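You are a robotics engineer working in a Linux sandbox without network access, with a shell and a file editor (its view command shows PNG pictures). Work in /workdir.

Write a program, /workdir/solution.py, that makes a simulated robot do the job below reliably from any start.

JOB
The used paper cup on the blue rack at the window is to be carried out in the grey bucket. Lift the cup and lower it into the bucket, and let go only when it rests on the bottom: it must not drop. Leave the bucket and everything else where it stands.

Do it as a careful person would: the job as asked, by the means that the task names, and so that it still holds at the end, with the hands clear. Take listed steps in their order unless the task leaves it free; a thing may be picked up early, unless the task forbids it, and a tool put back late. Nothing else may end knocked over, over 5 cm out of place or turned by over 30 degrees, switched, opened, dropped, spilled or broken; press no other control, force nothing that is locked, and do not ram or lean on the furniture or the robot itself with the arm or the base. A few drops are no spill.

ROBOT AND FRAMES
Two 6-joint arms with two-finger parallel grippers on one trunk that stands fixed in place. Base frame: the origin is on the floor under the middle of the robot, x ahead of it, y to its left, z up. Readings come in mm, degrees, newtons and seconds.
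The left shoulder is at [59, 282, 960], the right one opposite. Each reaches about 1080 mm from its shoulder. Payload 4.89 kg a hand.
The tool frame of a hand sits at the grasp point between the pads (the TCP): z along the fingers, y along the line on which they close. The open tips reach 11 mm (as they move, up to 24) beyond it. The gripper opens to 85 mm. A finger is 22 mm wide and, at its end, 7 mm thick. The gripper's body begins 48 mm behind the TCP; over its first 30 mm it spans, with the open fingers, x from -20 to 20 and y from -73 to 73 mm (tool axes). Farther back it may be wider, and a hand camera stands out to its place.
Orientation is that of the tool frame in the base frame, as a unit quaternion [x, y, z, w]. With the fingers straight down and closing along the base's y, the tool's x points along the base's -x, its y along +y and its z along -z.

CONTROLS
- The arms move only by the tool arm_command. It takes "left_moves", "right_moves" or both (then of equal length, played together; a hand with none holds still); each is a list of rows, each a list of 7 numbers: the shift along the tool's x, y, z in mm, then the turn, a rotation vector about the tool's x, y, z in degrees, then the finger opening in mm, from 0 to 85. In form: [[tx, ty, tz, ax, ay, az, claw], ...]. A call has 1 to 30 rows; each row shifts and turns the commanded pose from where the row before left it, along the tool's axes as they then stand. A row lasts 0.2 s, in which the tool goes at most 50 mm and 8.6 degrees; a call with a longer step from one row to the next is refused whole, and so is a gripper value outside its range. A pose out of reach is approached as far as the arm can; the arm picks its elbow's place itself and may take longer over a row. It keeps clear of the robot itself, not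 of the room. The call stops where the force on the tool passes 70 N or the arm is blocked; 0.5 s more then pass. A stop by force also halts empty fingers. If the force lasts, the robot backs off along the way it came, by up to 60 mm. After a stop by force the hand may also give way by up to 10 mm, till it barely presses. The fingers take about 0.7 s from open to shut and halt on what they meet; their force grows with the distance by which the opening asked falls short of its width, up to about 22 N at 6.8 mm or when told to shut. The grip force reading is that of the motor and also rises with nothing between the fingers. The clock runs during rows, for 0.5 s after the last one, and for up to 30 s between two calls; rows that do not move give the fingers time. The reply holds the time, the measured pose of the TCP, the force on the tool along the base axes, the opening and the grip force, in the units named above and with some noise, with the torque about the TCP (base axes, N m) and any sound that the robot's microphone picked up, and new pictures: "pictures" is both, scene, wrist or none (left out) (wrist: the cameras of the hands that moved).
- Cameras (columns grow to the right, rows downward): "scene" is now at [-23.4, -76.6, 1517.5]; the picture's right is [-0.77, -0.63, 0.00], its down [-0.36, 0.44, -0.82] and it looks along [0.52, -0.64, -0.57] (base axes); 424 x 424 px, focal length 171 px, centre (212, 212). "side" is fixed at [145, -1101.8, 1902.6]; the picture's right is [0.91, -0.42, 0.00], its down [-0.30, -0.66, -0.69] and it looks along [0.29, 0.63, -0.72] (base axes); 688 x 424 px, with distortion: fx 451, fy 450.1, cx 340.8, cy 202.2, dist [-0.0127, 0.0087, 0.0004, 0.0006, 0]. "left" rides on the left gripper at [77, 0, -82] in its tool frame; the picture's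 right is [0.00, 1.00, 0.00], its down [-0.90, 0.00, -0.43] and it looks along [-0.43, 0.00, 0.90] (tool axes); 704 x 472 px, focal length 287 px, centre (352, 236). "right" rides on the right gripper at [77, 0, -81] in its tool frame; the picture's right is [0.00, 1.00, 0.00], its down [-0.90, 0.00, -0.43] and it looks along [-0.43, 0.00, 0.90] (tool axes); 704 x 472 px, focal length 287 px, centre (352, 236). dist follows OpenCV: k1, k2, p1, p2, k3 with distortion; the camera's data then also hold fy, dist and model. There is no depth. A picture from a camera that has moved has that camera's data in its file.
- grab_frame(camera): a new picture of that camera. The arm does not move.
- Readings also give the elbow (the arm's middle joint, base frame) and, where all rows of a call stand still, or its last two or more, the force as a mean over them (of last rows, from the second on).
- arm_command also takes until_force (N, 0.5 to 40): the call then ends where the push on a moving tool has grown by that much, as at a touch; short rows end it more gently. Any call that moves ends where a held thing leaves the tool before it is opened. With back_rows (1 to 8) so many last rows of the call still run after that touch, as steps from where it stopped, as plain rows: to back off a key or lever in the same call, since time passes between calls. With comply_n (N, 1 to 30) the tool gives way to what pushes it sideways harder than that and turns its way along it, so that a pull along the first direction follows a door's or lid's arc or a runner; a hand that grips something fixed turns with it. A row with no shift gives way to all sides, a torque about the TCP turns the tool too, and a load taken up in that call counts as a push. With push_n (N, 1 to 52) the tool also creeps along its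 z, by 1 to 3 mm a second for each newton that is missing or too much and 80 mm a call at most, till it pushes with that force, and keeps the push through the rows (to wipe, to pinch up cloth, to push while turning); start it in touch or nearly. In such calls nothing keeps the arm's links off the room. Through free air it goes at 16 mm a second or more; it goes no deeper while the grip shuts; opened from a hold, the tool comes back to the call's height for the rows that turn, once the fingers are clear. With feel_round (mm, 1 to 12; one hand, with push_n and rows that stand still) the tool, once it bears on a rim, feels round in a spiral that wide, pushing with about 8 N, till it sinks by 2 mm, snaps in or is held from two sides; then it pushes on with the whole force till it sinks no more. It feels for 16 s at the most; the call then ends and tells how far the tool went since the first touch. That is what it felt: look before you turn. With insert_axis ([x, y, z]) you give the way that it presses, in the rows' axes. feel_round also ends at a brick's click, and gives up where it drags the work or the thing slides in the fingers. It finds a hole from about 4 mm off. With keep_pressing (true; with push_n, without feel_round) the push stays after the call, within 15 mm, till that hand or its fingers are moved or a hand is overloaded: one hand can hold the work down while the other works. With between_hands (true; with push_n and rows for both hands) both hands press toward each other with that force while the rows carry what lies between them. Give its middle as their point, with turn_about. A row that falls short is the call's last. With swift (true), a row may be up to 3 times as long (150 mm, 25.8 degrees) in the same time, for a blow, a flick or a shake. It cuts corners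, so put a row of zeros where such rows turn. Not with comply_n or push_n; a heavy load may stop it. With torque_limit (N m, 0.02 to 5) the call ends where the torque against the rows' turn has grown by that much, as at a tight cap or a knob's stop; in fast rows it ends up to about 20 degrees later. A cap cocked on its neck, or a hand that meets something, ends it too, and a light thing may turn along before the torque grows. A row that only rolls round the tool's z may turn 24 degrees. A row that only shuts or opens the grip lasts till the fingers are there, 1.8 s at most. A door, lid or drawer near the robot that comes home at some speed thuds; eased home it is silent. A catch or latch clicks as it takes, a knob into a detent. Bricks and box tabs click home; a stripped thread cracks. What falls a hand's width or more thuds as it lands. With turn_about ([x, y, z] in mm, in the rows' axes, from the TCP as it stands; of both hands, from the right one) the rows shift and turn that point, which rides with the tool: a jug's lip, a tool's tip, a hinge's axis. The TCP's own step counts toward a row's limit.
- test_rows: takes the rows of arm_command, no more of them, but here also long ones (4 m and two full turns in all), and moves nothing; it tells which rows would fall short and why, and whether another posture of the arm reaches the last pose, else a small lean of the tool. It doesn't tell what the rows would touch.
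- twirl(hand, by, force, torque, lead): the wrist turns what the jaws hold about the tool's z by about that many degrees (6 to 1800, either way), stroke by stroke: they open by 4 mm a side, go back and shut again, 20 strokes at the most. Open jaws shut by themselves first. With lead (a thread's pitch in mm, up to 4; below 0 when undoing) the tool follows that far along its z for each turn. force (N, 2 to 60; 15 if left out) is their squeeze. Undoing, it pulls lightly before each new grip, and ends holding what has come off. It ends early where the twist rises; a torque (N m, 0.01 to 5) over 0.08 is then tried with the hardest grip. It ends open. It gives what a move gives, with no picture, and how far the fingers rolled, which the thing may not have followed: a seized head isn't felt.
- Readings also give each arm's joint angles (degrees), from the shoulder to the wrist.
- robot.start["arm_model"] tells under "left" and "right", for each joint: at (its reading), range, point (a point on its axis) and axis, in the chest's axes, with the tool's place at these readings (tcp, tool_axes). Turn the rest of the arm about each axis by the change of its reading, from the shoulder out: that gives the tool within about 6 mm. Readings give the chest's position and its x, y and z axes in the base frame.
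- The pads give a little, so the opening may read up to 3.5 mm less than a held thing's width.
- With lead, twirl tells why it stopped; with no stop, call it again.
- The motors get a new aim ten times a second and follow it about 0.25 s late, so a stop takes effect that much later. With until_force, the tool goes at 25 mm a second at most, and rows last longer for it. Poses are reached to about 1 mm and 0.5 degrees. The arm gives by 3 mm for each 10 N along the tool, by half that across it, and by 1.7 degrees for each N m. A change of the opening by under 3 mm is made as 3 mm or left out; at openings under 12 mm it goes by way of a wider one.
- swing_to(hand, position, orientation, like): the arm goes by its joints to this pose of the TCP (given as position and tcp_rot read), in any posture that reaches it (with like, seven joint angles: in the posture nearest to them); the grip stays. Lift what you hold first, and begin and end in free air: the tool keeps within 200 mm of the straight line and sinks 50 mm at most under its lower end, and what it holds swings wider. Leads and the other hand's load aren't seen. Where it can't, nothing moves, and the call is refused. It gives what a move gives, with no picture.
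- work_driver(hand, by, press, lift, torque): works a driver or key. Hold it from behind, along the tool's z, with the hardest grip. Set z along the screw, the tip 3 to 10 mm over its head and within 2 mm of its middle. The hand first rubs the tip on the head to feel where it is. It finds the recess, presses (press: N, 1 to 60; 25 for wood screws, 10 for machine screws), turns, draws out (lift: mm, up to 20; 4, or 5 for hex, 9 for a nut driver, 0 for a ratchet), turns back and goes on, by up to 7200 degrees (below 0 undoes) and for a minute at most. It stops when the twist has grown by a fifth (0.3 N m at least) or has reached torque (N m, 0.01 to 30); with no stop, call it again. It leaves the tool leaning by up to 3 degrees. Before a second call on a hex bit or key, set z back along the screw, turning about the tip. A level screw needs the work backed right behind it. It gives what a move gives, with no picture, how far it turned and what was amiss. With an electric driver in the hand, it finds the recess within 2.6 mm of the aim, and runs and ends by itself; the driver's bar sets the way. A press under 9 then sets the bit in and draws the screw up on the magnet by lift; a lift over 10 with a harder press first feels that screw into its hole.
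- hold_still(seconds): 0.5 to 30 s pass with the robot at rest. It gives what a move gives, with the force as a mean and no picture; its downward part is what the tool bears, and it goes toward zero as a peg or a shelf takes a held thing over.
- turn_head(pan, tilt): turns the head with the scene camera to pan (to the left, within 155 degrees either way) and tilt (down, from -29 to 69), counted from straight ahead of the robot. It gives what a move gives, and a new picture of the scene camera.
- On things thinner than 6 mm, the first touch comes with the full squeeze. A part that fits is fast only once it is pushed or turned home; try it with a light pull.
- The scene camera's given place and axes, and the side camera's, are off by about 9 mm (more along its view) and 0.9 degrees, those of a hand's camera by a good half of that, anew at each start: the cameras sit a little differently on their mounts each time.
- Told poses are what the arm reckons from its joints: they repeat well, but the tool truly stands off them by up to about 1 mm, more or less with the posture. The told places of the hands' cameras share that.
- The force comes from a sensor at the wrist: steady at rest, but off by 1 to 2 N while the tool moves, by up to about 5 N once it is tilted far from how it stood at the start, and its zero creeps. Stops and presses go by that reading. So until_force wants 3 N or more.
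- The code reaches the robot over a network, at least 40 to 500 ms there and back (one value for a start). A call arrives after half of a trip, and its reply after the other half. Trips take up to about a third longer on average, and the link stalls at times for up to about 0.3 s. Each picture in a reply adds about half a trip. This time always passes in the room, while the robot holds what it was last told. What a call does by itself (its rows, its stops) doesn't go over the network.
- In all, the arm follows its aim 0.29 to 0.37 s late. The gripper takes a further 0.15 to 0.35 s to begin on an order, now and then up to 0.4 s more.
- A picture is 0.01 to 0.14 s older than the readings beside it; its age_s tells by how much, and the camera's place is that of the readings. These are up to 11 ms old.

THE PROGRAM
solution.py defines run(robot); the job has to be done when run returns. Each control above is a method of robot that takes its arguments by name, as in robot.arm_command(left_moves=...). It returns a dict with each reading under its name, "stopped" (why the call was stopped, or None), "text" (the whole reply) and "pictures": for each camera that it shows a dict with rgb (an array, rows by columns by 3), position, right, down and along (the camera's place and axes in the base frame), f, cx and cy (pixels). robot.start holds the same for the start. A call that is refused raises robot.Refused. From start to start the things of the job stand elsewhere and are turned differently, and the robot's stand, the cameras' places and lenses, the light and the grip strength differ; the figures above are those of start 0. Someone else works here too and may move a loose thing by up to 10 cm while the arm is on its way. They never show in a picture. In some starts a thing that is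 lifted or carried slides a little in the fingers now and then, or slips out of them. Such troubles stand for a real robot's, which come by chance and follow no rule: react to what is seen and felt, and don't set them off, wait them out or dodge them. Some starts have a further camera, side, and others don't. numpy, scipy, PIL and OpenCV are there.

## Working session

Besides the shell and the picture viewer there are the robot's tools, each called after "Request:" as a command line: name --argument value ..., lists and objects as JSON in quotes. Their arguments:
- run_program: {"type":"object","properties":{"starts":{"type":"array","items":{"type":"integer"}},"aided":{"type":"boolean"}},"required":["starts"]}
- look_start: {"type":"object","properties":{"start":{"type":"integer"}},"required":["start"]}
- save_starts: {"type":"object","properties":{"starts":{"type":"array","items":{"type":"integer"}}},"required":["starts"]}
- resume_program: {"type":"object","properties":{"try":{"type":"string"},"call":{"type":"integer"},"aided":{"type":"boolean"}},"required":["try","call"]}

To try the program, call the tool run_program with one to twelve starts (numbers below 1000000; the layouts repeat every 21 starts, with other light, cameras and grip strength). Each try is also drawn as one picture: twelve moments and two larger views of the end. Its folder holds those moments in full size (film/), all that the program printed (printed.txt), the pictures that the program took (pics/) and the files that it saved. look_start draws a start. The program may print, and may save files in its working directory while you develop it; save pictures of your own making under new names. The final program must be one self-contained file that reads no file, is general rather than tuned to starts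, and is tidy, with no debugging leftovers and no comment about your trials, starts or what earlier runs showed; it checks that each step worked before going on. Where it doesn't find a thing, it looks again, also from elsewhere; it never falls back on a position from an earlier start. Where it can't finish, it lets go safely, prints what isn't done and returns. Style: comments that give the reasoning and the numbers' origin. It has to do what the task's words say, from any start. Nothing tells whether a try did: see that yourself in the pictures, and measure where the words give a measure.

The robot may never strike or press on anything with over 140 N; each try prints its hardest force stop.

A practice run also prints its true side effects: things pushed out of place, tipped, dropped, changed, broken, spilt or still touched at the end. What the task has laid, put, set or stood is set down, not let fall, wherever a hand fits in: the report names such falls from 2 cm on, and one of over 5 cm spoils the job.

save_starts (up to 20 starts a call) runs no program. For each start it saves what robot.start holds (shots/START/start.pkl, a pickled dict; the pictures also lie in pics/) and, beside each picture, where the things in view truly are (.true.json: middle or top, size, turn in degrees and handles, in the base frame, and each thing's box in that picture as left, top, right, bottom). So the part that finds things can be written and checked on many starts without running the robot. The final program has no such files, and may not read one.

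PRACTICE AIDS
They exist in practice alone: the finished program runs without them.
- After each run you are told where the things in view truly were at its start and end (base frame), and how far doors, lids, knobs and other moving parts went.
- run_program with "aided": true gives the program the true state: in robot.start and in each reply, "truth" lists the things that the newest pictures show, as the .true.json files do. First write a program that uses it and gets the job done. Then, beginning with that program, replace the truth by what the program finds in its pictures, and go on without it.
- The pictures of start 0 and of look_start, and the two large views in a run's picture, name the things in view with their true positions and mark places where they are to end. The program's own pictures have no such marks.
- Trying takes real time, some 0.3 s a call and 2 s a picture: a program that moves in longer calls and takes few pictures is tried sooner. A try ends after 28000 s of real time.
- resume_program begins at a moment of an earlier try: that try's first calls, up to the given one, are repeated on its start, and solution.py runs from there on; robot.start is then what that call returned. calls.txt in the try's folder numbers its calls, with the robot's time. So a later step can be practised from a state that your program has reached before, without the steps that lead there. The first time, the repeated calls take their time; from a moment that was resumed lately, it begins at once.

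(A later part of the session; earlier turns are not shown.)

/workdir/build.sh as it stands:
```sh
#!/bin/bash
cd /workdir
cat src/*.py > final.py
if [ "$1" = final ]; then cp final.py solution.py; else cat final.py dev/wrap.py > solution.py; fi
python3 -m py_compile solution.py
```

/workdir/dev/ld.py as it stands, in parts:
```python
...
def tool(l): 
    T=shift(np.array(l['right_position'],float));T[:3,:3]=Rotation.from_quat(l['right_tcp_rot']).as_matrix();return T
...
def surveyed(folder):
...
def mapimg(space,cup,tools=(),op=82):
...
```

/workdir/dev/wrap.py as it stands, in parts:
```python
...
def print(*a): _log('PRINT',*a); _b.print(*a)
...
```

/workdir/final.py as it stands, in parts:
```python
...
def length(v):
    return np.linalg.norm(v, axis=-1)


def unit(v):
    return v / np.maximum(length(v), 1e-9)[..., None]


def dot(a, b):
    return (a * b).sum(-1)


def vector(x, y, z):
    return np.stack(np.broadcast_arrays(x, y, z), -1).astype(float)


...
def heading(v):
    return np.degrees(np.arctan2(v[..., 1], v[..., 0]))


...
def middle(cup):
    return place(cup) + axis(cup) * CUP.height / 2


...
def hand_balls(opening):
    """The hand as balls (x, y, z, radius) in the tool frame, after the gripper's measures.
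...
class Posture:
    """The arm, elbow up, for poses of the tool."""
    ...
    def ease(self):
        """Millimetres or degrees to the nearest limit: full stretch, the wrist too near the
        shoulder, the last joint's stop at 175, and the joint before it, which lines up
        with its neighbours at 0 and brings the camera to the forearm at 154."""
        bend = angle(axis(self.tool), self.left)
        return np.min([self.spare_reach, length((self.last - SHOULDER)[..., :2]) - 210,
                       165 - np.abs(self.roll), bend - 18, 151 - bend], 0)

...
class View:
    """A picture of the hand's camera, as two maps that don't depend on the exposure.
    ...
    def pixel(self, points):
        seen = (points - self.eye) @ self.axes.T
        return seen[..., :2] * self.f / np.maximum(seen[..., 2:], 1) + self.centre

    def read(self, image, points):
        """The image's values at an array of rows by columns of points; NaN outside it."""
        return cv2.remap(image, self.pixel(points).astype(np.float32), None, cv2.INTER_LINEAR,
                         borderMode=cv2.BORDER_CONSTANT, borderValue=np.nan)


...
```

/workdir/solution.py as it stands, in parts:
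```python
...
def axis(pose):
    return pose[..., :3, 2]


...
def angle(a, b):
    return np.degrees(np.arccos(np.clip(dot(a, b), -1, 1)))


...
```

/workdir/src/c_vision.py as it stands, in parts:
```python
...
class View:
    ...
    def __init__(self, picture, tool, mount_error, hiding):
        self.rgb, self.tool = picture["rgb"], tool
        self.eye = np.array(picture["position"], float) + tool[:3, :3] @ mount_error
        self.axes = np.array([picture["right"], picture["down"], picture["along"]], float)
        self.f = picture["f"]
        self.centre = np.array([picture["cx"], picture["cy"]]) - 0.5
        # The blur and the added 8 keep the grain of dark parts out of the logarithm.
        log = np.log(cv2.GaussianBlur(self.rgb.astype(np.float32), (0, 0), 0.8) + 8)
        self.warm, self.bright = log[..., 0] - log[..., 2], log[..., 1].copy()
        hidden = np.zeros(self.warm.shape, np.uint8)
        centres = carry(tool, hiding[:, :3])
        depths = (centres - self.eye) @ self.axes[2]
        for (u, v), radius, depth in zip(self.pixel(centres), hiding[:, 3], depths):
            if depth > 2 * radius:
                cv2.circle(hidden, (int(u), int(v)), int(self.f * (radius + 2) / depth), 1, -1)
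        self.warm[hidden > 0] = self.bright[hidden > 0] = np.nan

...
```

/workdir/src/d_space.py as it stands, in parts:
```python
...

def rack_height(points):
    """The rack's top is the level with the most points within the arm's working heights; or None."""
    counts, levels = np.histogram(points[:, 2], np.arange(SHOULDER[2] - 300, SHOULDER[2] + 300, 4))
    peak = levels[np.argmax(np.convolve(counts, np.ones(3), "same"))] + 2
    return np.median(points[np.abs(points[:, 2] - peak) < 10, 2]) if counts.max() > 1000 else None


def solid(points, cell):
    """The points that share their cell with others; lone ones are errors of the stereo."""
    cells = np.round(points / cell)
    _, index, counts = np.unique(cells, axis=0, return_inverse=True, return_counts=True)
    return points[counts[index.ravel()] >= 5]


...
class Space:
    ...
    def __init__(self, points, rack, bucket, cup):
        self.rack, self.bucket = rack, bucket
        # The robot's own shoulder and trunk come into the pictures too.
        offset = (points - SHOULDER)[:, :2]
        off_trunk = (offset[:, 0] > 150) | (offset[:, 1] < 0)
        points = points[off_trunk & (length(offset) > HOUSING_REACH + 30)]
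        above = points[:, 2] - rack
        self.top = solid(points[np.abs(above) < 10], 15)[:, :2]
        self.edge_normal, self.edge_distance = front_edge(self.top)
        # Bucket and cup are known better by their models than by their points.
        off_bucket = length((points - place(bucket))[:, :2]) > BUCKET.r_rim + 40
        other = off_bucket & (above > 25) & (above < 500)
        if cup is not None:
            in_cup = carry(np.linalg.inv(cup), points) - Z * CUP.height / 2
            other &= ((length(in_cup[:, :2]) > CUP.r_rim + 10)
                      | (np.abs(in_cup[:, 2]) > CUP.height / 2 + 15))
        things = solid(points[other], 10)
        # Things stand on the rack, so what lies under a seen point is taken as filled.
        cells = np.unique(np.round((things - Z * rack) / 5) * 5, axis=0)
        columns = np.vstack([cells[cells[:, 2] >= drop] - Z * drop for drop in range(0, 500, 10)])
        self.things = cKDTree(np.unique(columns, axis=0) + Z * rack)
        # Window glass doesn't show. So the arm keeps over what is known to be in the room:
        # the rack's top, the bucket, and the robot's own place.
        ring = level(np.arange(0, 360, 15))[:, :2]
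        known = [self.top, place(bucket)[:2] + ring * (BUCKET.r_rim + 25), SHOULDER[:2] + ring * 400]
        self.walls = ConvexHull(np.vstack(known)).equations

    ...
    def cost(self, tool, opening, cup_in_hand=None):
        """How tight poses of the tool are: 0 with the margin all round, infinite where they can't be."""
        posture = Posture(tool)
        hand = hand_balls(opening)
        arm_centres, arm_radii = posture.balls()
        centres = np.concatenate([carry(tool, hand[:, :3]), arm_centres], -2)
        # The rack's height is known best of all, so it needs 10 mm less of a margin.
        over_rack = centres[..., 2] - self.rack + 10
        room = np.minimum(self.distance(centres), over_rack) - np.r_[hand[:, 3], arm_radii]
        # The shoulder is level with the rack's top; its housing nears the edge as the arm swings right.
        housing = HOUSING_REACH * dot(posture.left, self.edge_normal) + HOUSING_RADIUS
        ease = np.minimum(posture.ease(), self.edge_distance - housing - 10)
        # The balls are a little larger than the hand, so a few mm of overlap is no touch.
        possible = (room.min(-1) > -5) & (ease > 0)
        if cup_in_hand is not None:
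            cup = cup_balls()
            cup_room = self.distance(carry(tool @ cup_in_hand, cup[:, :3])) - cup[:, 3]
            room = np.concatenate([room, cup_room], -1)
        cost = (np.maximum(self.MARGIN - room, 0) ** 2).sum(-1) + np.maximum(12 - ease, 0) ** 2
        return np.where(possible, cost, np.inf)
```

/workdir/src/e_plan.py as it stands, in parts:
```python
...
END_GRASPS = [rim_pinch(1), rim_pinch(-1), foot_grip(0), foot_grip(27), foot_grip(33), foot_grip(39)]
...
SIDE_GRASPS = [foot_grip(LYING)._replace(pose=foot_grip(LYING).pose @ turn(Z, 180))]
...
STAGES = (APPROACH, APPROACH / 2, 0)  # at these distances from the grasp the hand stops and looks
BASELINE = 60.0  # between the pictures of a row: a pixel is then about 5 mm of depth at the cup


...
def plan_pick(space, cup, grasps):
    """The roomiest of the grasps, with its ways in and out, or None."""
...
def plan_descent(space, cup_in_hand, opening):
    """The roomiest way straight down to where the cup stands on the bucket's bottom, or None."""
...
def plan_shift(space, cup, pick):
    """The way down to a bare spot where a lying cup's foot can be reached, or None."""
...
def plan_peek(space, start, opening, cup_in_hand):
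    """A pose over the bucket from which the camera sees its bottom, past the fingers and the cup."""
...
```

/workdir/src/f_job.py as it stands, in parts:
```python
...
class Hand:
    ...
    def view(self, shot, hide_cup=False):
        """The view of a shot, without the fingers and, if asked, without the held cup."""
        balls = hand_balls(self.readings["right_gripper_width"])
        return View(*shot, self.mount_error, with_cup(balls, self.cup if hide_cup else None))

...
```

View /tmp/a.png

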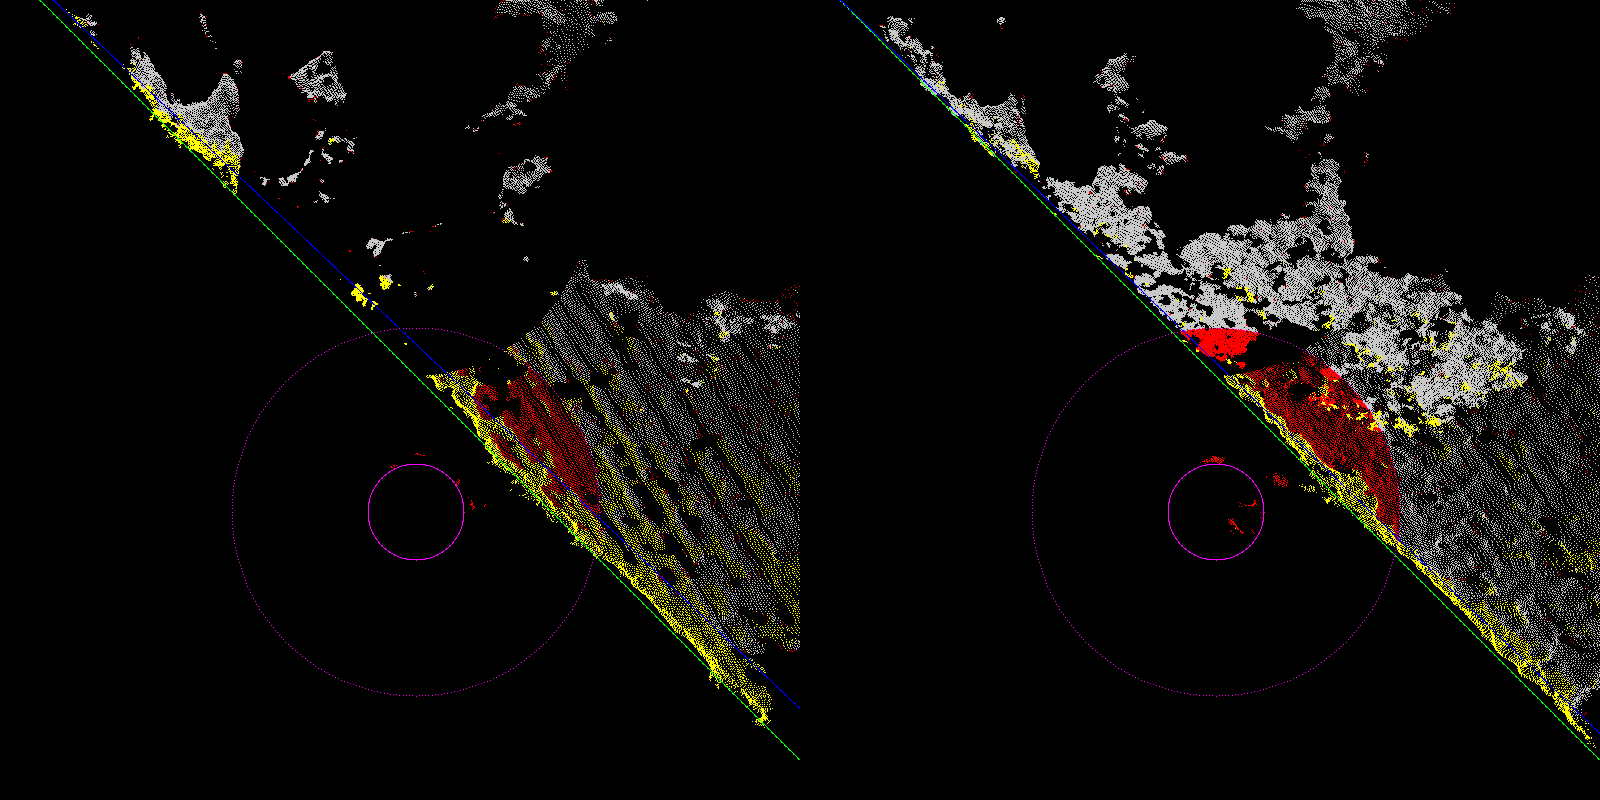

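```bash
cd /workdir && python3 - <<'E'
def edit(p,*pairs):
    s=open(p).read()
    for a,b in pairs:
        assert s.count(a)==1,(p,a,s.count(a))
        s=s.replace(a,b)
    open(p,'w').write(s)
edit('src/d_space.py',
('''        self.top = solid(points[np.abs(above) < 10], 15)[:, :2]
''','''        # The top's front lip reaches 30 mm down, and marks its edge best.
        self.top = solid(points[(above > -30) & (above < 10)], 15)[:, :2]
'''),
('''        ease = np.minimum(posture.ease(), self.edge_distance - housing - 10)
''','''        at_edge, ease = self.edge_distance - housing, posture.ease()
'''),
('''        possible = (room.min(-1) > -5) & (ease > 0)
''','''        possible = (room.min(-1) > -5) & (ease > 0) & (at_edge > 10)
'''),
('''        cost = (np.maximum(self.MARGIN - room, 0) ** 2).sum(-1) + np.maximum(12 - ease, 0) ** 2
        return np.where(possible, cost, np.inf)
''','''        # The wrist's sensor can't feel a touch at the shoulder, so that gets 15 mm more of a margin.
        room = np.concatenate([room, at_edge[..., None] - 15], -1)
        cost = (np.maximum(self.MARGIN - room, 0) ** 2).sum(-1) + np.maximum(12 - ease, 0) ** 2
        return np.where(possible, cost, np.inf)
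'''))
E
cat > /tmp/t22.py <<'E'
exec(open('/workdir/dev/ld.py').read())
for f in sorted(glob.glob('/workdir/runs/01[678]_start*'),key=lambda f:int(f.split('start')[1])):
    n=int(f.split('start')[1])
    if f[-11:].endswith(('016_start12','016_start17','016_start19')): continue
    try: j,cup=surveyed(f)
    except Exception as e: print(f,repr(e));continue
    sp=j.space;txt=''
    pk=plan_pick(sp,cup,END_GRASPS);c=np.linalg.inv(pk.grasp.pose)
    pe=plan_peek(sp,pk.way_out[-1],pk.grasp.hold,c);w=plan_descent(sp,c,pk.grasp.opening);pe2=plan_peek(sp,w[0],pk.grasp.opening,None)
    q1=lambda T:round(float(heading(Posture(T).left)-90))
    if n%21==0:
        s=plan_pick(sp,cup,SIDE_GRASPS);x=None if s is None else plan_shift(sp,cup,s)
        txt=None if x is None else middle(x[-1]@np.linalg.inv(s.grasp.pose))
    print(f[-12:],round(float(heading(sp.edge_normal)),1),round(sp.edge_distance),'pick',round(pk.cost),'q1',q1(pe),q1(w[-1]),q1(pe2),'cost',round(sp.cost(w,pk.grasp.opening,c)[-1]),txt)
E
python3 /tmp/t22.py
```

```text
s/018_start0 -45.0 117 pick 3322 q1 -49 -42 -48 cost 206 [ 326.4 -414.7 1001. ]
s/018_start1 0.0 445 pick 2 q1 4 9 2 cost 10 
s/016_start3 0.5 449 pick 1 q1 6 8 6 cost 9 
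/017_start12 0.0 455 pick 39 q1 11 10 5 cost 10 
/016_start13 0.5 456 pick 1 q1 -21 -14 -17 cost 10 
/018_start17 -0.5 492 pick 33 q1 11 8 6 cost 10 
/017_start17 0.0 500 pick 79 q1 11 8 6 cost 10 
/017_start19 -0.5 396 pick 29 q1 10 9 10 cost 10 
/016_start20 -0.5 444 pick 4 q1 -2 -1 -2 cost 10 
/018_start63 -45.0 127 pick 3340 q1 -49 -42 -52 cost 209 [ 328.1 -453.9  999.3]
/016_start63 -44.0 127 pick 3338 q1 -49 -42 -52 cost 213 [ 368.  -414.  1000.1]
/017_start63 -44.0 127 pick 3334 q1 -49 -42 -52 cost 211 [ 329.1 -455.7  998.3]
/016_start84 -43.5 132 pick 3289 q1 -49 -42 -52 cost 206 [ 326.5 -456.9 1003.5]
018_start105 -45.0 127 pick 3291 q1 -48 -41 -52 cost 205 None
017_start105 -45.0 127 pick 3319 q1 -49 -42 -52 cost 209 [ 371.5 -417.  1005.4]
017_start126 -44.5 129 pick 3344 q1 -49 -42 -52 cost 209 [ 329.9 -454.6 1001.4]
017_start147 -44.0 133 pick 3327 q1 -48 -41 -51 cost 204 [ 292.9 -535.6 1004.3]
017_start168 -45.0 124 pick 3330 q1 -49 -42 -52 cost 213 [ 367.7 -416.2 1001.9]
017_start189 -44.5 121 pick 3318 q1 -48 -41 -48 cost 204 [ 328.4 -417.6 1000.4]
017_start210 -45.0 124 pick 3334 q1 -49 -42 -52 cost 214 [ 365.8 -415.  1002.1]
```

```bash
cd /workdir && cat > /tmp/t23.py <<'E'
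exec(open('/workdir/dev/ld.py').read())
_sp=stereo_points;keep=[]
def stereo_points(v): p=_sp(v);keep.append((v,p));return p
ims=[]
for f in ('018_start105','017_start105','017_start126'):
    j,cup=surveyed('/workdir/runs/'+f);v,p=keep[-1]
    im=v[1].rgb[...,::-1].copy();d=np.zeros_like(im);u=v[1].pixel(p).round().astype(int);g=(u>=0).all(1)&(u[:,0]<704)&(u[:,1]<472)
    d[u[g,1],u[g,0]]=cv2.applyColorMap(np.clip((p[g,2]-950)/300*255,0,255).astype('u1'),cv2.COLORMAP_TURBO)[:,0]
    m=mapimg(j.space,cup)[300:900,600:1300];m=cv2.resize(m,(550,472))
    ims.append(np.hstack([im,d,m]));print(len(p))
cv2.imwrite('/tmp/a.png',np.vstack(ims))
E
python3 /tmp/t23.py
```

```text
47228
51278
104880
```

View /tmp/a.png

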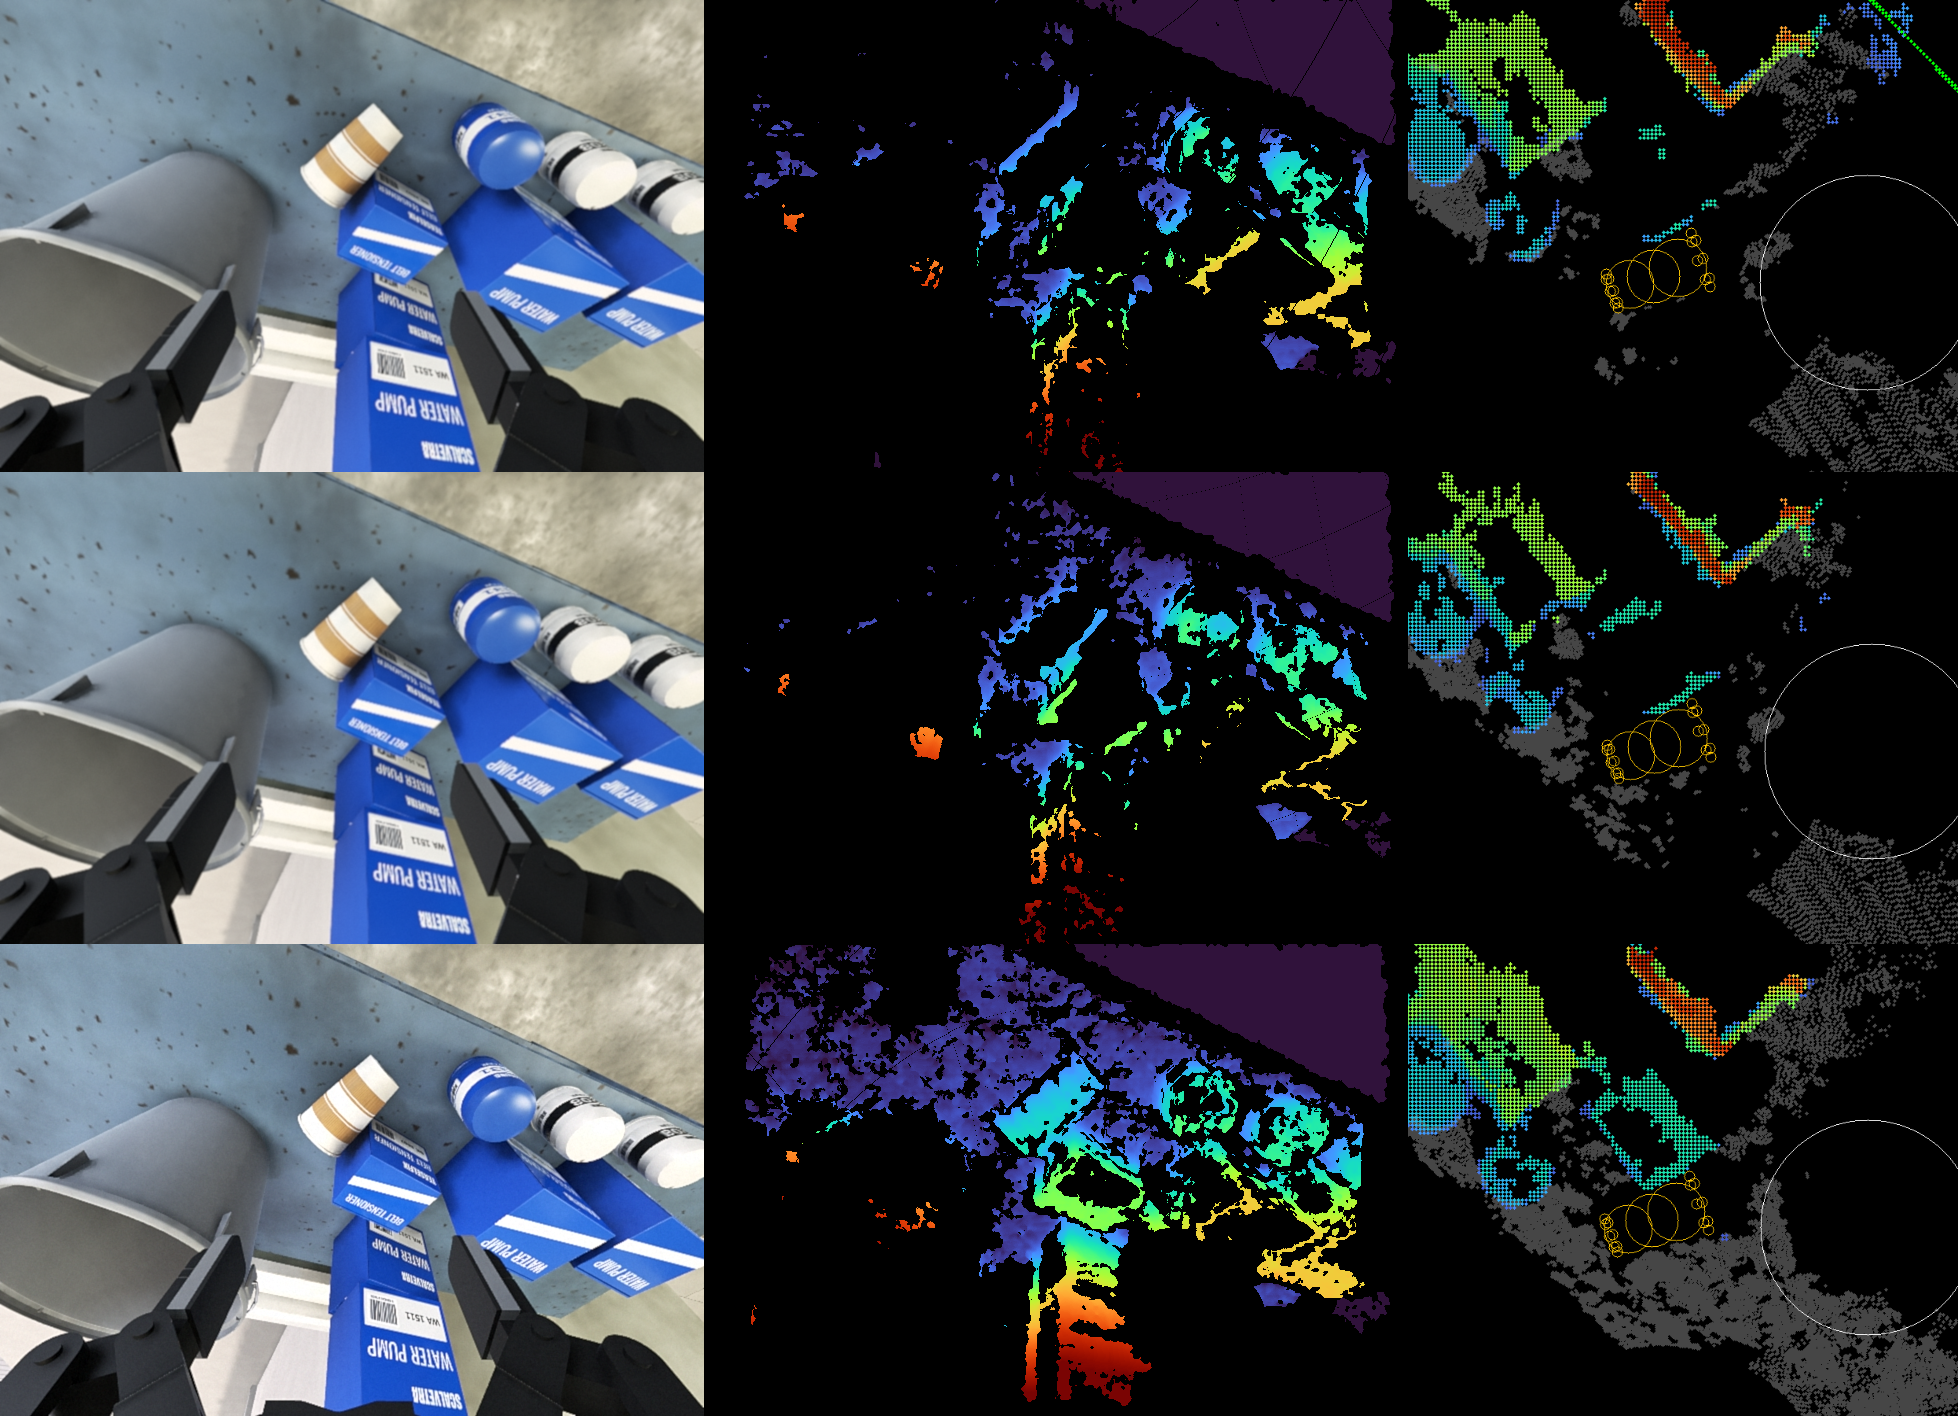

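```bash
cd /workdir && cat > /tmp/t24.py <<'E'
exec(open('/workdir/dev/ld.py').read())
def rows(folder,n=2):
    start,calls=pickle.load(open(folder+'/rec.pkl','rb'));last=start;shots=[]
    for nm,k,r in calls:
        if nm=='grab_frame': shots.append((r['pictures']['right'],tool(last)))
        else: last=r
        if len(shots)==3*n: break
    return shots
np.set_printoptions(precision=2)
for f in ('018_start105','017_start105','017_start126','017_start147','017_start12','017_start17','018_start1','016_start20'):
  sh=rows('/workdir/runs/'+f);vs=[View(*s,np.zeros(3),hand_balls(85)) for s in sh]
  for views in (vs[:3],vs[3:]):
    left,mid,right=views
    x=unit(right.eye-left.eye);z=unit(mid.axes[2]-x*dot(x,mid.axes[2]));axes=np.array([x,np.cross(z,x),z])
    lens=np.array([[mid.f,0,mid.centre[0]],[0,mid.f,mid.centre[1]],[0,0,1]])
    al=[cv2.cvtColor(cv2.warpPerspective(v.rgb,lens@axes@v.axes.T@np.linalg.inv(lens),(704,472)),cv2.COLOR_RGB2GRAY) for v in views]
    m=np.zeros((472,704),'u1');m[20:280,80:-80]=1
    p=cv2.goodFeaturesToTrack(al[1],300,.01,8,mask=m);d=[];ok=np.ones(len(p),bool)
    for im in (al[0],al[2]):
        q,s,e=cv2.calcOpticalFlowPyrLK(al[1],im,p,None,winSize=(15,15),maxLevel=4);b,s2,_=cv2.calcOpticalFlowPyrLK(im,al[1],q,None,winSize=(15,15),maxLevel=4)
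        ok&=(length((b-p)[:,0])<.5);d.append((q-p)[:,0])
    print(f,'left',axes@(left.eye-mid.eye),'right',axes@(right.eye-mid.eye),'n',ok.sum(),'flow',np.median(d[0][ok],0),np.median(d[1][ok],0),'sum',np.median((d[0]+d[1])[ok],0))
E
python3 /tmp/t24.py
```

```text
018_start105 left [-62.02   0.66  -0.97] right [59.72  0.66 -0.97] n 141 flow [29.2  -0.11] [-28.5   -0.39] sum [ 0.27 -0.49]
018_start105 left [-62.1    0.83   0.42] right [58.31  0.83  0.42] n 60 flow [44.24 -0.53] [-41.96  -0.63] sum [ 2.31 -1.11]
017_start105 left [-61.74  -0.82  -0.12] right [59.97 -0.82 -0.12] n 147 flow [29.02  0.27] [-28.69   0.35] sum [0.7  0.64]
017_start105 left [-60.85   1.97  -0.33] right [58.2   1.97 -0.33] n 63 flow [43.71 -1.1 ] [-42.55  -1.58] sum [ 1.72 -2.8 ]
017_start126 left [-59.98  -0.11   0.55] right [60.52 -0.11  0.55] n 164 flow [28.98 -0.08] [-28.94   0.11] sum [0.04 0.02]
017_start126 left [-61.1   -1.04  -0.49] right [59.99 -1.04 -0.49] n 83 flow [43.14  0.53] [-42.59   0.79] sum [0.48 1.25]
017_start147 left [-60.74   0.17  -0.9 ] right [59.71  0.17 -0.9 ] n 232 flow [28.24 -0.12] [-27.98   0.05] sum [ 0.29 -0.04]
017_start147 left [-59.46  -0.14   0.53] right [59.44 -0.14  0.53] n 82 flow [43.54 -0.07] [-42.64   0.18] sum [ 0.59 -0.02]
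017_start12 left [-59.42   0.58  -1.07] right [60.66  0.58 -1.07] n 140 flow [27.02 -0.13] [-27.87  -0.37] sum [-1.09 -0.49]
017_start12 left [-59.59   1.64   1.21] right [59.78  1.64  1.21] n 147 flow [33.51 -0.75] [-33.36  -0.98] sum [ 0.02 -1.76]
017_start17 left [-59.25   0.48  -0.36] right [60.76  0.48 -0.36] n 255 flow [23.43 -0.16] [-24.16  -0.32] sum [-0.74 -0.46]
017_start17 left [-58.08  -0.04  -0.05] right [59.51 -0.04 -0.05] n 154 flow [35.42  0.23] [-35.94   0.06] sum [-0.41  0.25]
018_start1 left [-60.83   1.72  -0.58] right [59.95  1.72 -0.58] n 184 flow [27.37 -0.98] [-27.59  -0.79] sum [-0.22 -1.79]
018_start1 left [-59.73   0.94  -0.08] right [60.35  0.94 -0.08] n 81 flow [35.75 -0.42] [-36.98  -0.28] sum [-0.97 -0.65]
016_start20 left [-60.29  -0.12  -0.08] right [60.16 -0.12 -0.08] n 238 flow [26.86 -0.13] [-26.65  -0.19] sum [ 0.21 -0.35]
016_start20 left [-61.47   1.69  -0.95] right [58.18  1.69 -0.95] n 93 flow [36.6  -0.82] [-35.58  -1.22] sum [ 0.99 -2.17]
```

```bash
cd /workdir && python3 - <<'E'
p='src/d_space.py';s=open(p).read()
i=s.index('def stereo_points');j=s.index('def rack_height')
s=s[:i]+'''BASELINE = 60.0  # between the pictures of a row: a pixel is then about 10 mm of depth at the cup


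def parallax(view, other, rays):
    """Parallax of a view's pixels against a view beside it, scaled to the baseline; negative if unknown.

    The arm misses its aims by a millimetre or two, so each pair is aligned by its own readings.
    """
    side = int(np.sign(dot(other.eye - view.eye, view.axes[0])))
    x = side * unit(other.eye - view.eye)
    z = unit(view.axes[2] - x * dot(x, view.axes[2]))
    warps = [view.lens @ np.array([x, np.cross(z, x), z]) @ v.axes.T @ np.linalg.inv(v.lens)
             for v in (view, other)]
    size = view.warm.shape[::-1]
    pair = [cv2.warpPerspective(v.rgb, warp, size, borderMode=cv2.BORDER_REPLICATE)[:, ::side]
            for v, warp in zip((view, other), warps)]
    # 96 pixels of parallax reach as near as 180 mm. The penalties are OpenCV's advice for 5 x 5.
    reach = 96
    matcher = cv2.StereoSGBM_create(0, reach, 5, P1=600, P2=4800, disp12MaxDiff=1, uniquenessRatio=8,
                                    speckleWindowSize=200, speckleRange=1,
                                    mode=cv2.STEREO_SGBM_MODE_HH)
    found = matcher.compute(*(np.pad(image, ((0, 0), (reach, 0), (0, 0))) for image in pair))
    found = cv2.warpPerspective(found[:, reach:][:, ::side] / 16, warps[0], size, borderValue=-1,
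                                flags=cv2.INTER_NEAREST | cv2.WARP_INVERSE_MAP)
    return found * dot(rays, z) * BASELINE / length(other.eye - view.eye)


def stereo_points(views):
    """Points in space from three views in a row, where both outer views agree with the middle one."""
    left, mid, right = views
    rows, columns = np.indices(mid.warm.shape)
    rays = vector(columns, rows, 1) @ np.linalg.inv(mid.lens).T @ mid.axes
    one, other = parallax(mid, left, rays), parallax(mid, right, rays)
    hand = cv2.dilate(np.isnan(mid.warm).astype(np.uint8), np.ones((15, 15)))
    # Under 8 pixels a point is over 2 m away.
    good = (np.minimum(one, other) > 8) & (np.abs(one - other) < 1.5) & (hand == 0)
    return mid.eye + rays[good] * (2 * mid.f * BASELINE / (one + other)[good])[:, None]


'''+s[j:]
open(p,'w').write(s)
def edit(p,*pairs):
    s=open(p).read()
    for a,b in pairs:
        assert s.count(a)==1,(p,a,s.count(a))
        s=s.replace(a,b)
    open(p,'w').write(s)
edit('src/e_plan.py',('''BASELINE = 60.0  # between the pictures of a row: a pixel is then about 5 mm of depth at the cup
''',''))
edit('src/c_vision.py',('''        self.centre = np.array([picture["cx"], picture["cy"]]) - 0.5
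''','''        self.centre = np.array([picture["cx"], picture["cy"]]) - 0.5
        self.lens = np.array([[self.f, 0, self.centre[0]], [0, self.f, self.centre[1]], [0, 0, 1]])
'''))
E
python3 /tmp/t23.py; python3 /tmp/t22.py
```

```text
128881
127713
124847
s/018_start0 -45.0 113 pick 3319 q1 -49 -42 -48 cost 206 [ 326.5 -414.9 1000.8]
s/018_start1 -0.5 440 pick 79 q1 4 9 2 cost 10 
s/016_start3 0.5 449 pick 1 q1 6 8 6 cost 9 
/017_start12 -0.5 446 pick 39 q1 11 10 5 cost 10 
/016_start13 0.5 455 pick 1 q1 -21 -14 -17 cost 10 
/018_start17 -0.5 491 pick 146 q1 11 8 6 cost 10 
/017_start17 -0.5 492 pick 98 q1 11 8 6 cost 10 
/017_start19 -0.5 396 pick 29 q1 10 9 10 cost 10 
/016_start20 -0.5 444 pick 4 q1 -5 -1 -2 cost 10 
/018_start63 -44.0 130 pick 3343 q1 -49 -42 -52 cost 208 [ 328.1 -454.   999.6]
/016_start63 -45.0 124 pick 3343 q1 -49 -42 -52 cost 210 [ 327.7 -453.8 1000.7]
/017_start63 -44.0 131 pick 3343 q1 -49 -42 -52 cost 207 [ 368.6 -415.6 1000.1]
/016_start84 -45.0 124 pick 3293 q1 -48 -41 -52 cost 203 [ 366.  -416.7 1004.5]
018_start105 -45.0 124 pick 3355 q1 -49 -42 -52 cost 220 [ 333.2 -417.9 1001. ]
017_start105 -45.0 127 pick 3346 q1 -49 -42 -52 cost 214 [ 372.3 -417.4 1003.2]
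017_start126 -44.0 127 pick 3361 q1 -49 -42 -52 cost 208 [ 369.9 -414.6 1001.5]
017_start147 -44.0 133 pick 3326 q1 -48 -41 -51 cost 205 [ 292.9 -535.6 1004.1]
017_start168 -45.5 119 pick 3354 q1 -49 -42 -48 cost 213 [ 327.8 -416.2 1001.9]
017_start189 -44.5 123 pick 3312 q1 -48 -41 -51 cost 201 [ 327.9 -417.4 1001.5]
017_start210 -45.0 120 pick 3352 q1 -49 -42 -48 cost 213 [ 365.3 -414.6 1003.4]
```

View /tmp/a.png

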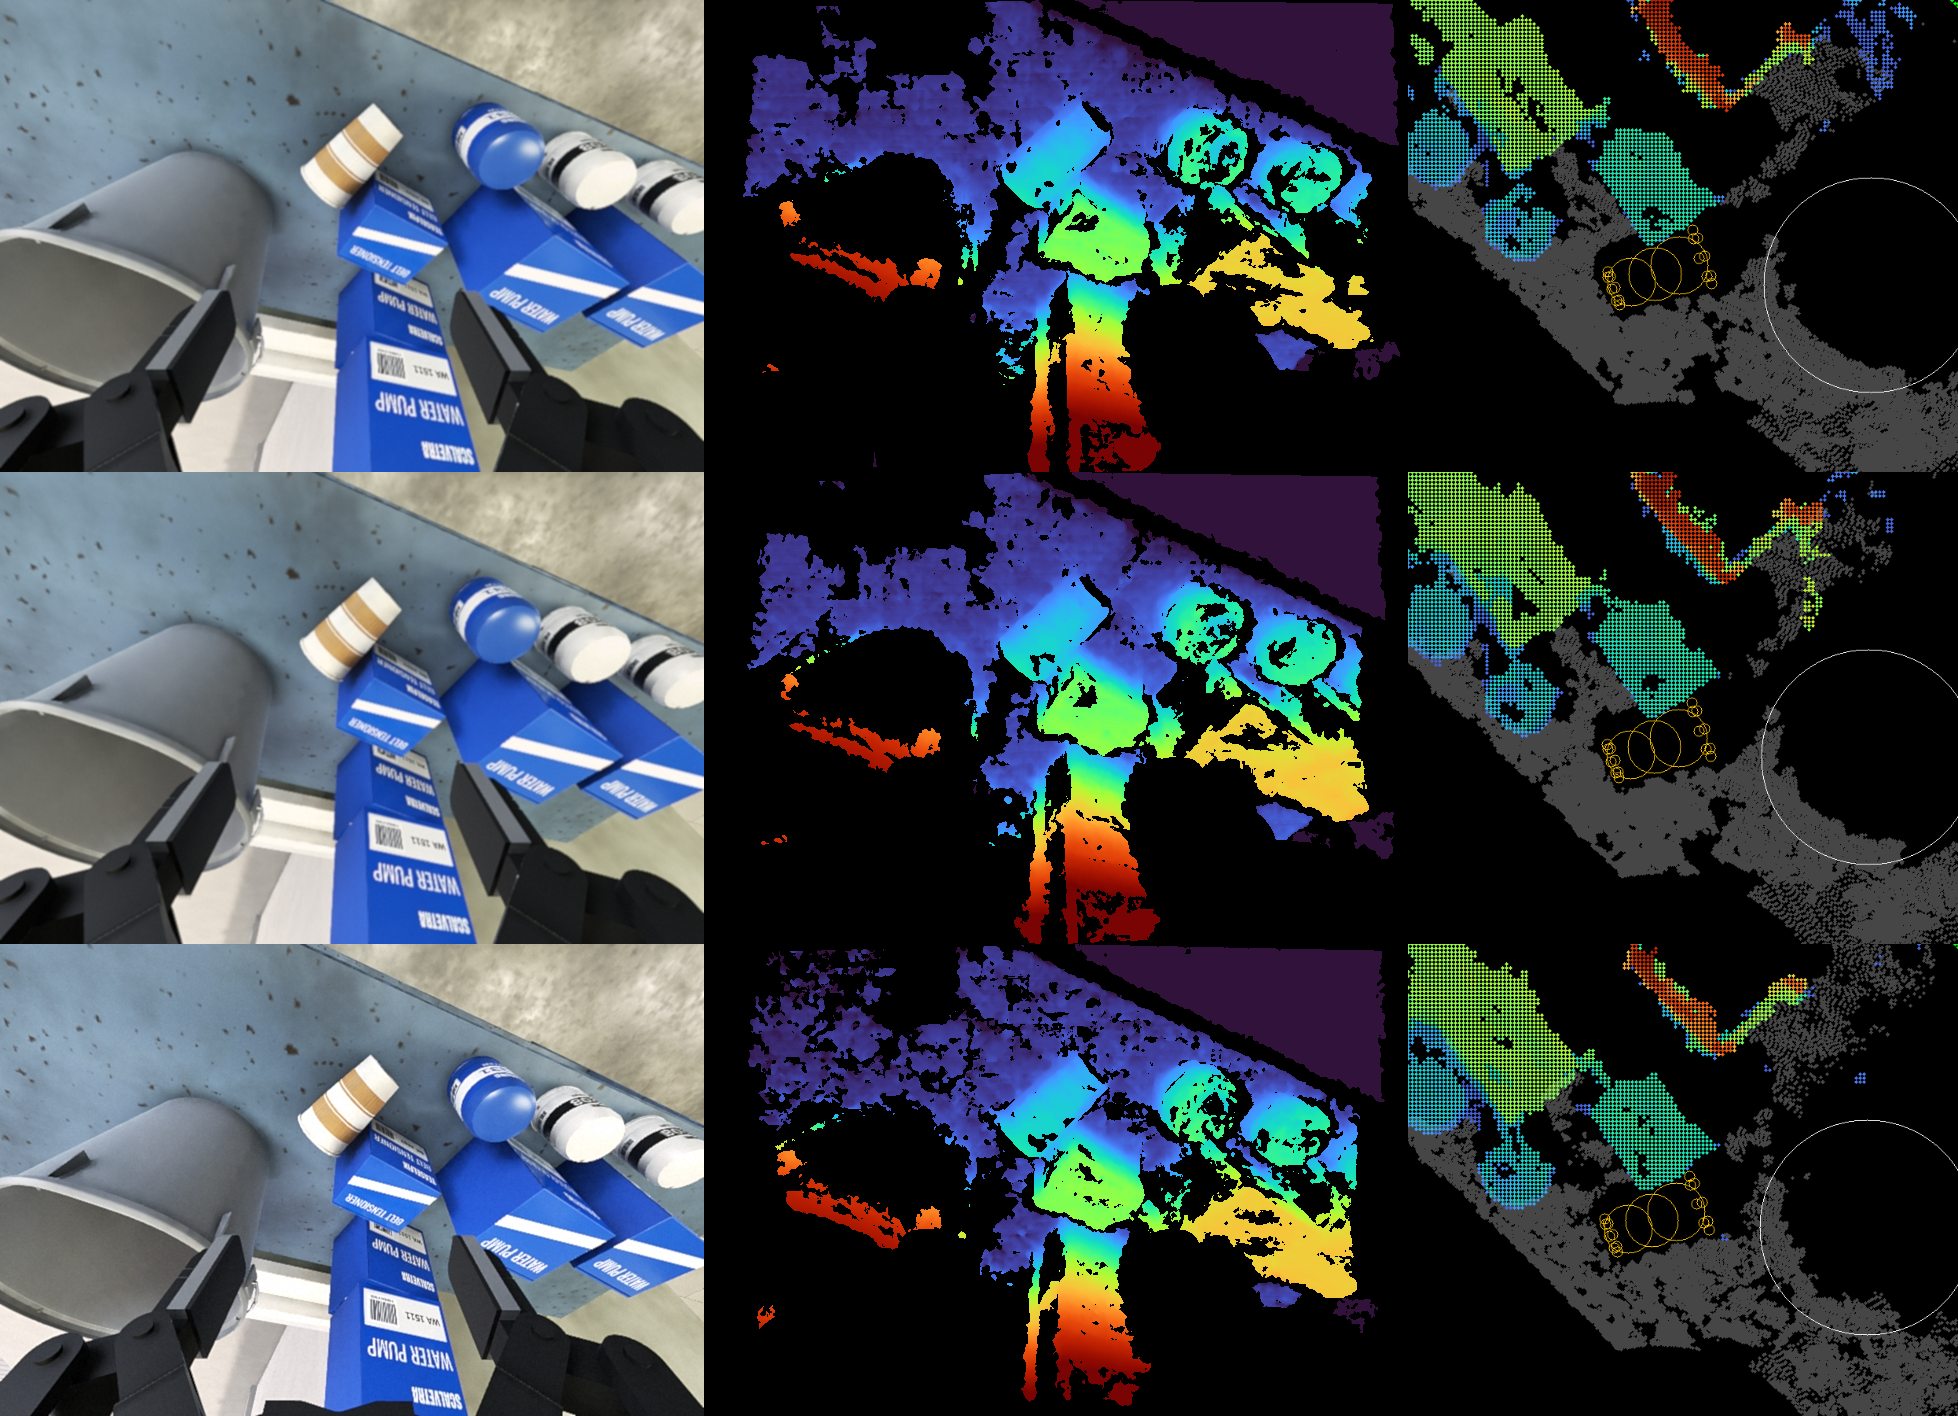

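```bash
cd /workdir && python3 /tmp/t11.py | cut -c1-150; ./build.sh; cat >> solution.py <<'E'
_pp=plan_pick;_n=[0,0]
def plan_pick(space,cup,grasps):
    _n[0]+=1
    return None if _n[0]==1 and angle(axis(cup),Z)>40 else _pp(space,cup,grasps)
_pd=plan_descent
def plan_descent(space,c,o):
    _n[1]+=1
    return None if _n[1]<=2 else _pd(space,c,o)
E
```

```text
3_start0 0.82  [(958, 22498), (986, 5510), (1134, 4463)] | [(966, 28810), (1034, 4702), (1134, 4249)] |
4_start1 0.94  [(966, 25551), (1062, 4125), (994, 4018)] | [(966, 23841), (1130, 4791), (1230, 3671)] |
4_start2 0.85  [(970, 38767), (1046, 3647), (1086, 3578)] | [(970, 22489), (1138, 6370), (1058, 5456)] |
4_start3 0.86  [(966, 28071), (994, 4678), (1066, 4338)] | [(966, 31704), (1066, 4784), (994, 2932)] |
4_start4 0.84  [(970, 36159), (1062, 4178), (998, 3284)] | [(966, 26859), (1050, 4277), (994, 4153)] |
4_start5 0.9  [(974, 18387), (1002, 4065), (1066, 3564)] | [(970, 16207), (1134, 5315), (1082, 3524)] |
4_start6 0.8  [(974, 21856), (1130, 3516), (1046, 3344)] | [(970, 23472), (1054, 3854), (1090, 3778)] |
4_start7 0.85  [(974, 22805), (1062, 4800), (1002, 4520)] | [(970, 37566), (1050, 5269), (1134, 3863)] |
4_start8 0.83  [(974, 40076), (1066, 3804), (1002, 3263)] | [(970, 30518), (1134, 5606), (1050, 5505)] |
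4_start9 0.92  [(966, 22401), (994, 2995), (1062, 2946)] | [(1138, 7148), (970, 5289), (1090, 4391)] |
_start10 0.88  [(966, 32601), (994, 4229), (1070, 3646)] | [(966, 31530), (1042, 4051), (1082, 3927)] |
_start11 0.95  [(974, 33693), (1062, 3613), (1002, 3136)] | [(970, 65772), (1134, 7744), (1062, 3849)] |
_start12 0.84  [(970, 28935), (1062, 3552), (998, 2800)] | [(970, 14881), (1142, 5484), (1090, 5293)] |
_start13 0.87  [(970, 22367), (1074, 3536), (998, 3296)] | [(966, 53085), (1062, 3668), (994, 3337)] |
_start14 0.94  [(970, 24919), (998, 4554), (1090, 3881)] | [(970, 28055), (1142, 5020), (1066, 4687)] |
_start15 0.88  [(974, 25532), (1070, 5292), (1142, 4486)] | [(970, 27041), (1134, 5851), (1054, 5237)] |
_start16 0.72  [(974, 13685), (1002, 6393), (946, 4540)] | [(978, 23619), (1046, 4593), (950, 4247)] |
_start17 0.87  [(966, 34032), (1066, 3779), (938, 3288)] | [(966, 14795), (1134, 8104), (1058, 5415)] |
_start18 0.85  [(966, 31864), (1066, 3967), (994, 3357)] | [(970, 15997), (1138, 6078), (1090, 5709)] |
_start19 0.8  [(966, 39004), (1058, 3993), (1142, 3479)] | [(962, 16409), (1074, 5780), (1134, 4728)] |
_start20 0.9  [(970, 20192), (1054, 5265), (998, 4465)] | [(970, 29380), (1130, 4233), (1054, 2949)] |
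_start21 0.85  [(962, 19294), (990, 4885), (1062, 4782)] | [(970, 18046), (1138, 7217), (1086, 5065)] |
_start42 0.65  [(974, 26483), (1050, 4346), (1130, 3798)] | [(970, 23386), (1038, 5647), (1138, 3790)] |
```

Request:
run_program --starts '[105,147,9,12]' --aided true

```text
start 105: the program ran to its end; ended at 258 s after 110 calls; force stops 0; side effects: none; picture: runs/019_start105/film.png
truly, at the start (base frame, mm): paper cup middle [448.0, -416.0, 1005.0], turned 21.0 degrees; bucket middle [441.0, -686.0, 1102.0], turned 61.0 degrees; bucket handle middle [558.0, -750.0, 1208.0], turned to 93.0 degrees (shut 93.0, open -93.0); water pump box middle [762.0, -496.0, 1225.0], turned -138.0 degrees; oil filter middle [706.0, -15.0, 1018.0], turned -135.0 degrees; belt tensioner box middle [563.0, -413.0, 1030.0], turned -147.0 degrees; water pump box middle [762.0, -496.0, 1055.0], turned -147.0 degrees
truly, at the end (base frame, mm): paper cup middle [413.0, -695.0, 1040.0], turned 120.0 degrees; bucket middle [441.0, -686.0, 1102.0], turned 61.0 degrees; bucket handle middle [558.0, -750.0, 1208.0], turned to 93.0 degrees (shut 93.0, open -93.0); water pump box middle [762.0, -496.0, 1225.0], turned -138.0 degrees
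truly, parts that move: bucket handle turns from 93 (shut) to -93 (open) degrees: 93 at the start, 93 to 93 on the way, 93 at the end
Setback: the hand does not fit into the bucket.
Setback: the hand does not fit into the bucket.
Setback: the cup has shifted in the fingers.
The cup rests on the bottom of the bucket.

start 147: the program ran to its end; ended at 304 s after 114 calls; force stops 0; side effects: none; picture: runs/019_start147/film.png
truly, at the start (base frame, mm): paper cup middle [448.0, -416.0, 1005.0], turned 21.0 degrees; bucket middle [441.0, -686.0, 1102.0], turned 61.0 degrees; bucket handle middle [558.0, -750.0, 1208.0], turned to 93.0 degrees (shut 93.0, open -93.0); water pump box middle [762.0, -496.0, 1225.0], turned -138.0 degrees; oil filter middle [706.0, -15.0, 1018.0], turned -135.0 degrees
truly, at the end (base frame, mm): paper cup middle [425.0, -700.0, 1040.0], turned 137.0 degrees; bucket middle [441.0, -686.0, 1102.0], turned 61.0 degrees; bucket handle middle [558.0, -750.0, 1208.0], turned to 93.0 degrees (shut 93.0, open -93.0); water pump box middle [762.0, -496.0, 1225.0], turned -138.0 degrees
truly, parts that move: bucket handle turns from 93 (shut) to -93 (open) degrees: 93 at the start, 93 to 93 on the way, 93 at the end
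Setback: the hand does not fit into the bucket.
Setback: the hand does not fit into the bucket.
The cup rests on the bottom of the bucket.

start 9: the program ran to its end; ended at 144 s after 79 calls; force stops 0; side effects: none; picture: runs/019_start9/film.png
truly, at the start (base frame, mm): paper cup middle [641.0, 148.0, 1036.0], turned 87.0 degrees; bucket middle [708.0, -93.0, 1102.0], turned -106.0 degrees; bucket handle middle [580.0, -57.0, 1208.0], turned to 93.0 degrees (shut 93.0, open -93.0)
truly, at the end (base frame, mm): paper cup middle [727.0, -105.0, 1040.0], turned 40.0 degrees; bucket middle [708.0, -93.0, 1102.0], turned -106.0 degrees; bucket handle middle [580.0, -57.0, 1208.0], turned to 93.0 degrees (shut 93.0, open -93.0)
truly, parts that move: bucket handle turns from 93 (shut) to -93 (open) degrees: 93 at the start, 93 to 93 on the way, 93 at the end
Setback: the hand does not fit into the bucket.
Setback: the hand does not fit into the bucket.
The cup rests on the bottom of the bucket.

start 12: the program ran to its end; ended at 153 s after 81 calls; force stops 0; side effects: none; picture: runs/019_start12/film.png
truly, at the start (base frame, mm): paper cup middle [579.0, 238.0, 1036.0], turned -70.0 degrees; bucket middle [778.0, -107.0, 1102.0], turned -39.0 degrees; bucket handle middle [695.0, -211.0, 1208.0], turned to 93.0 degrees (shut 93.0, open -93.0)
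truly, at the end (base frame, mm): paper cup middle [801.0, -89.0, 1040.0], turned -68.0 degrees; bucket middle [778.0, -107.0, 1102.0], turned -39.0 degrees; bucket handle middle [695.0, -211.0, 1208.0], turned to 93.0 degrees (shut 93.0, open -93.0)
truly, parts that move: bucket handle turns from 93 (shut) to -93 (open) degrees: 93 at the start, 93 to 93 on the way, 93 at the end
Setback: the hand does not fit into the bucket.
Setback: the hand does not fit into the bucket.
The cup rests on the bottom of the bucket.
```

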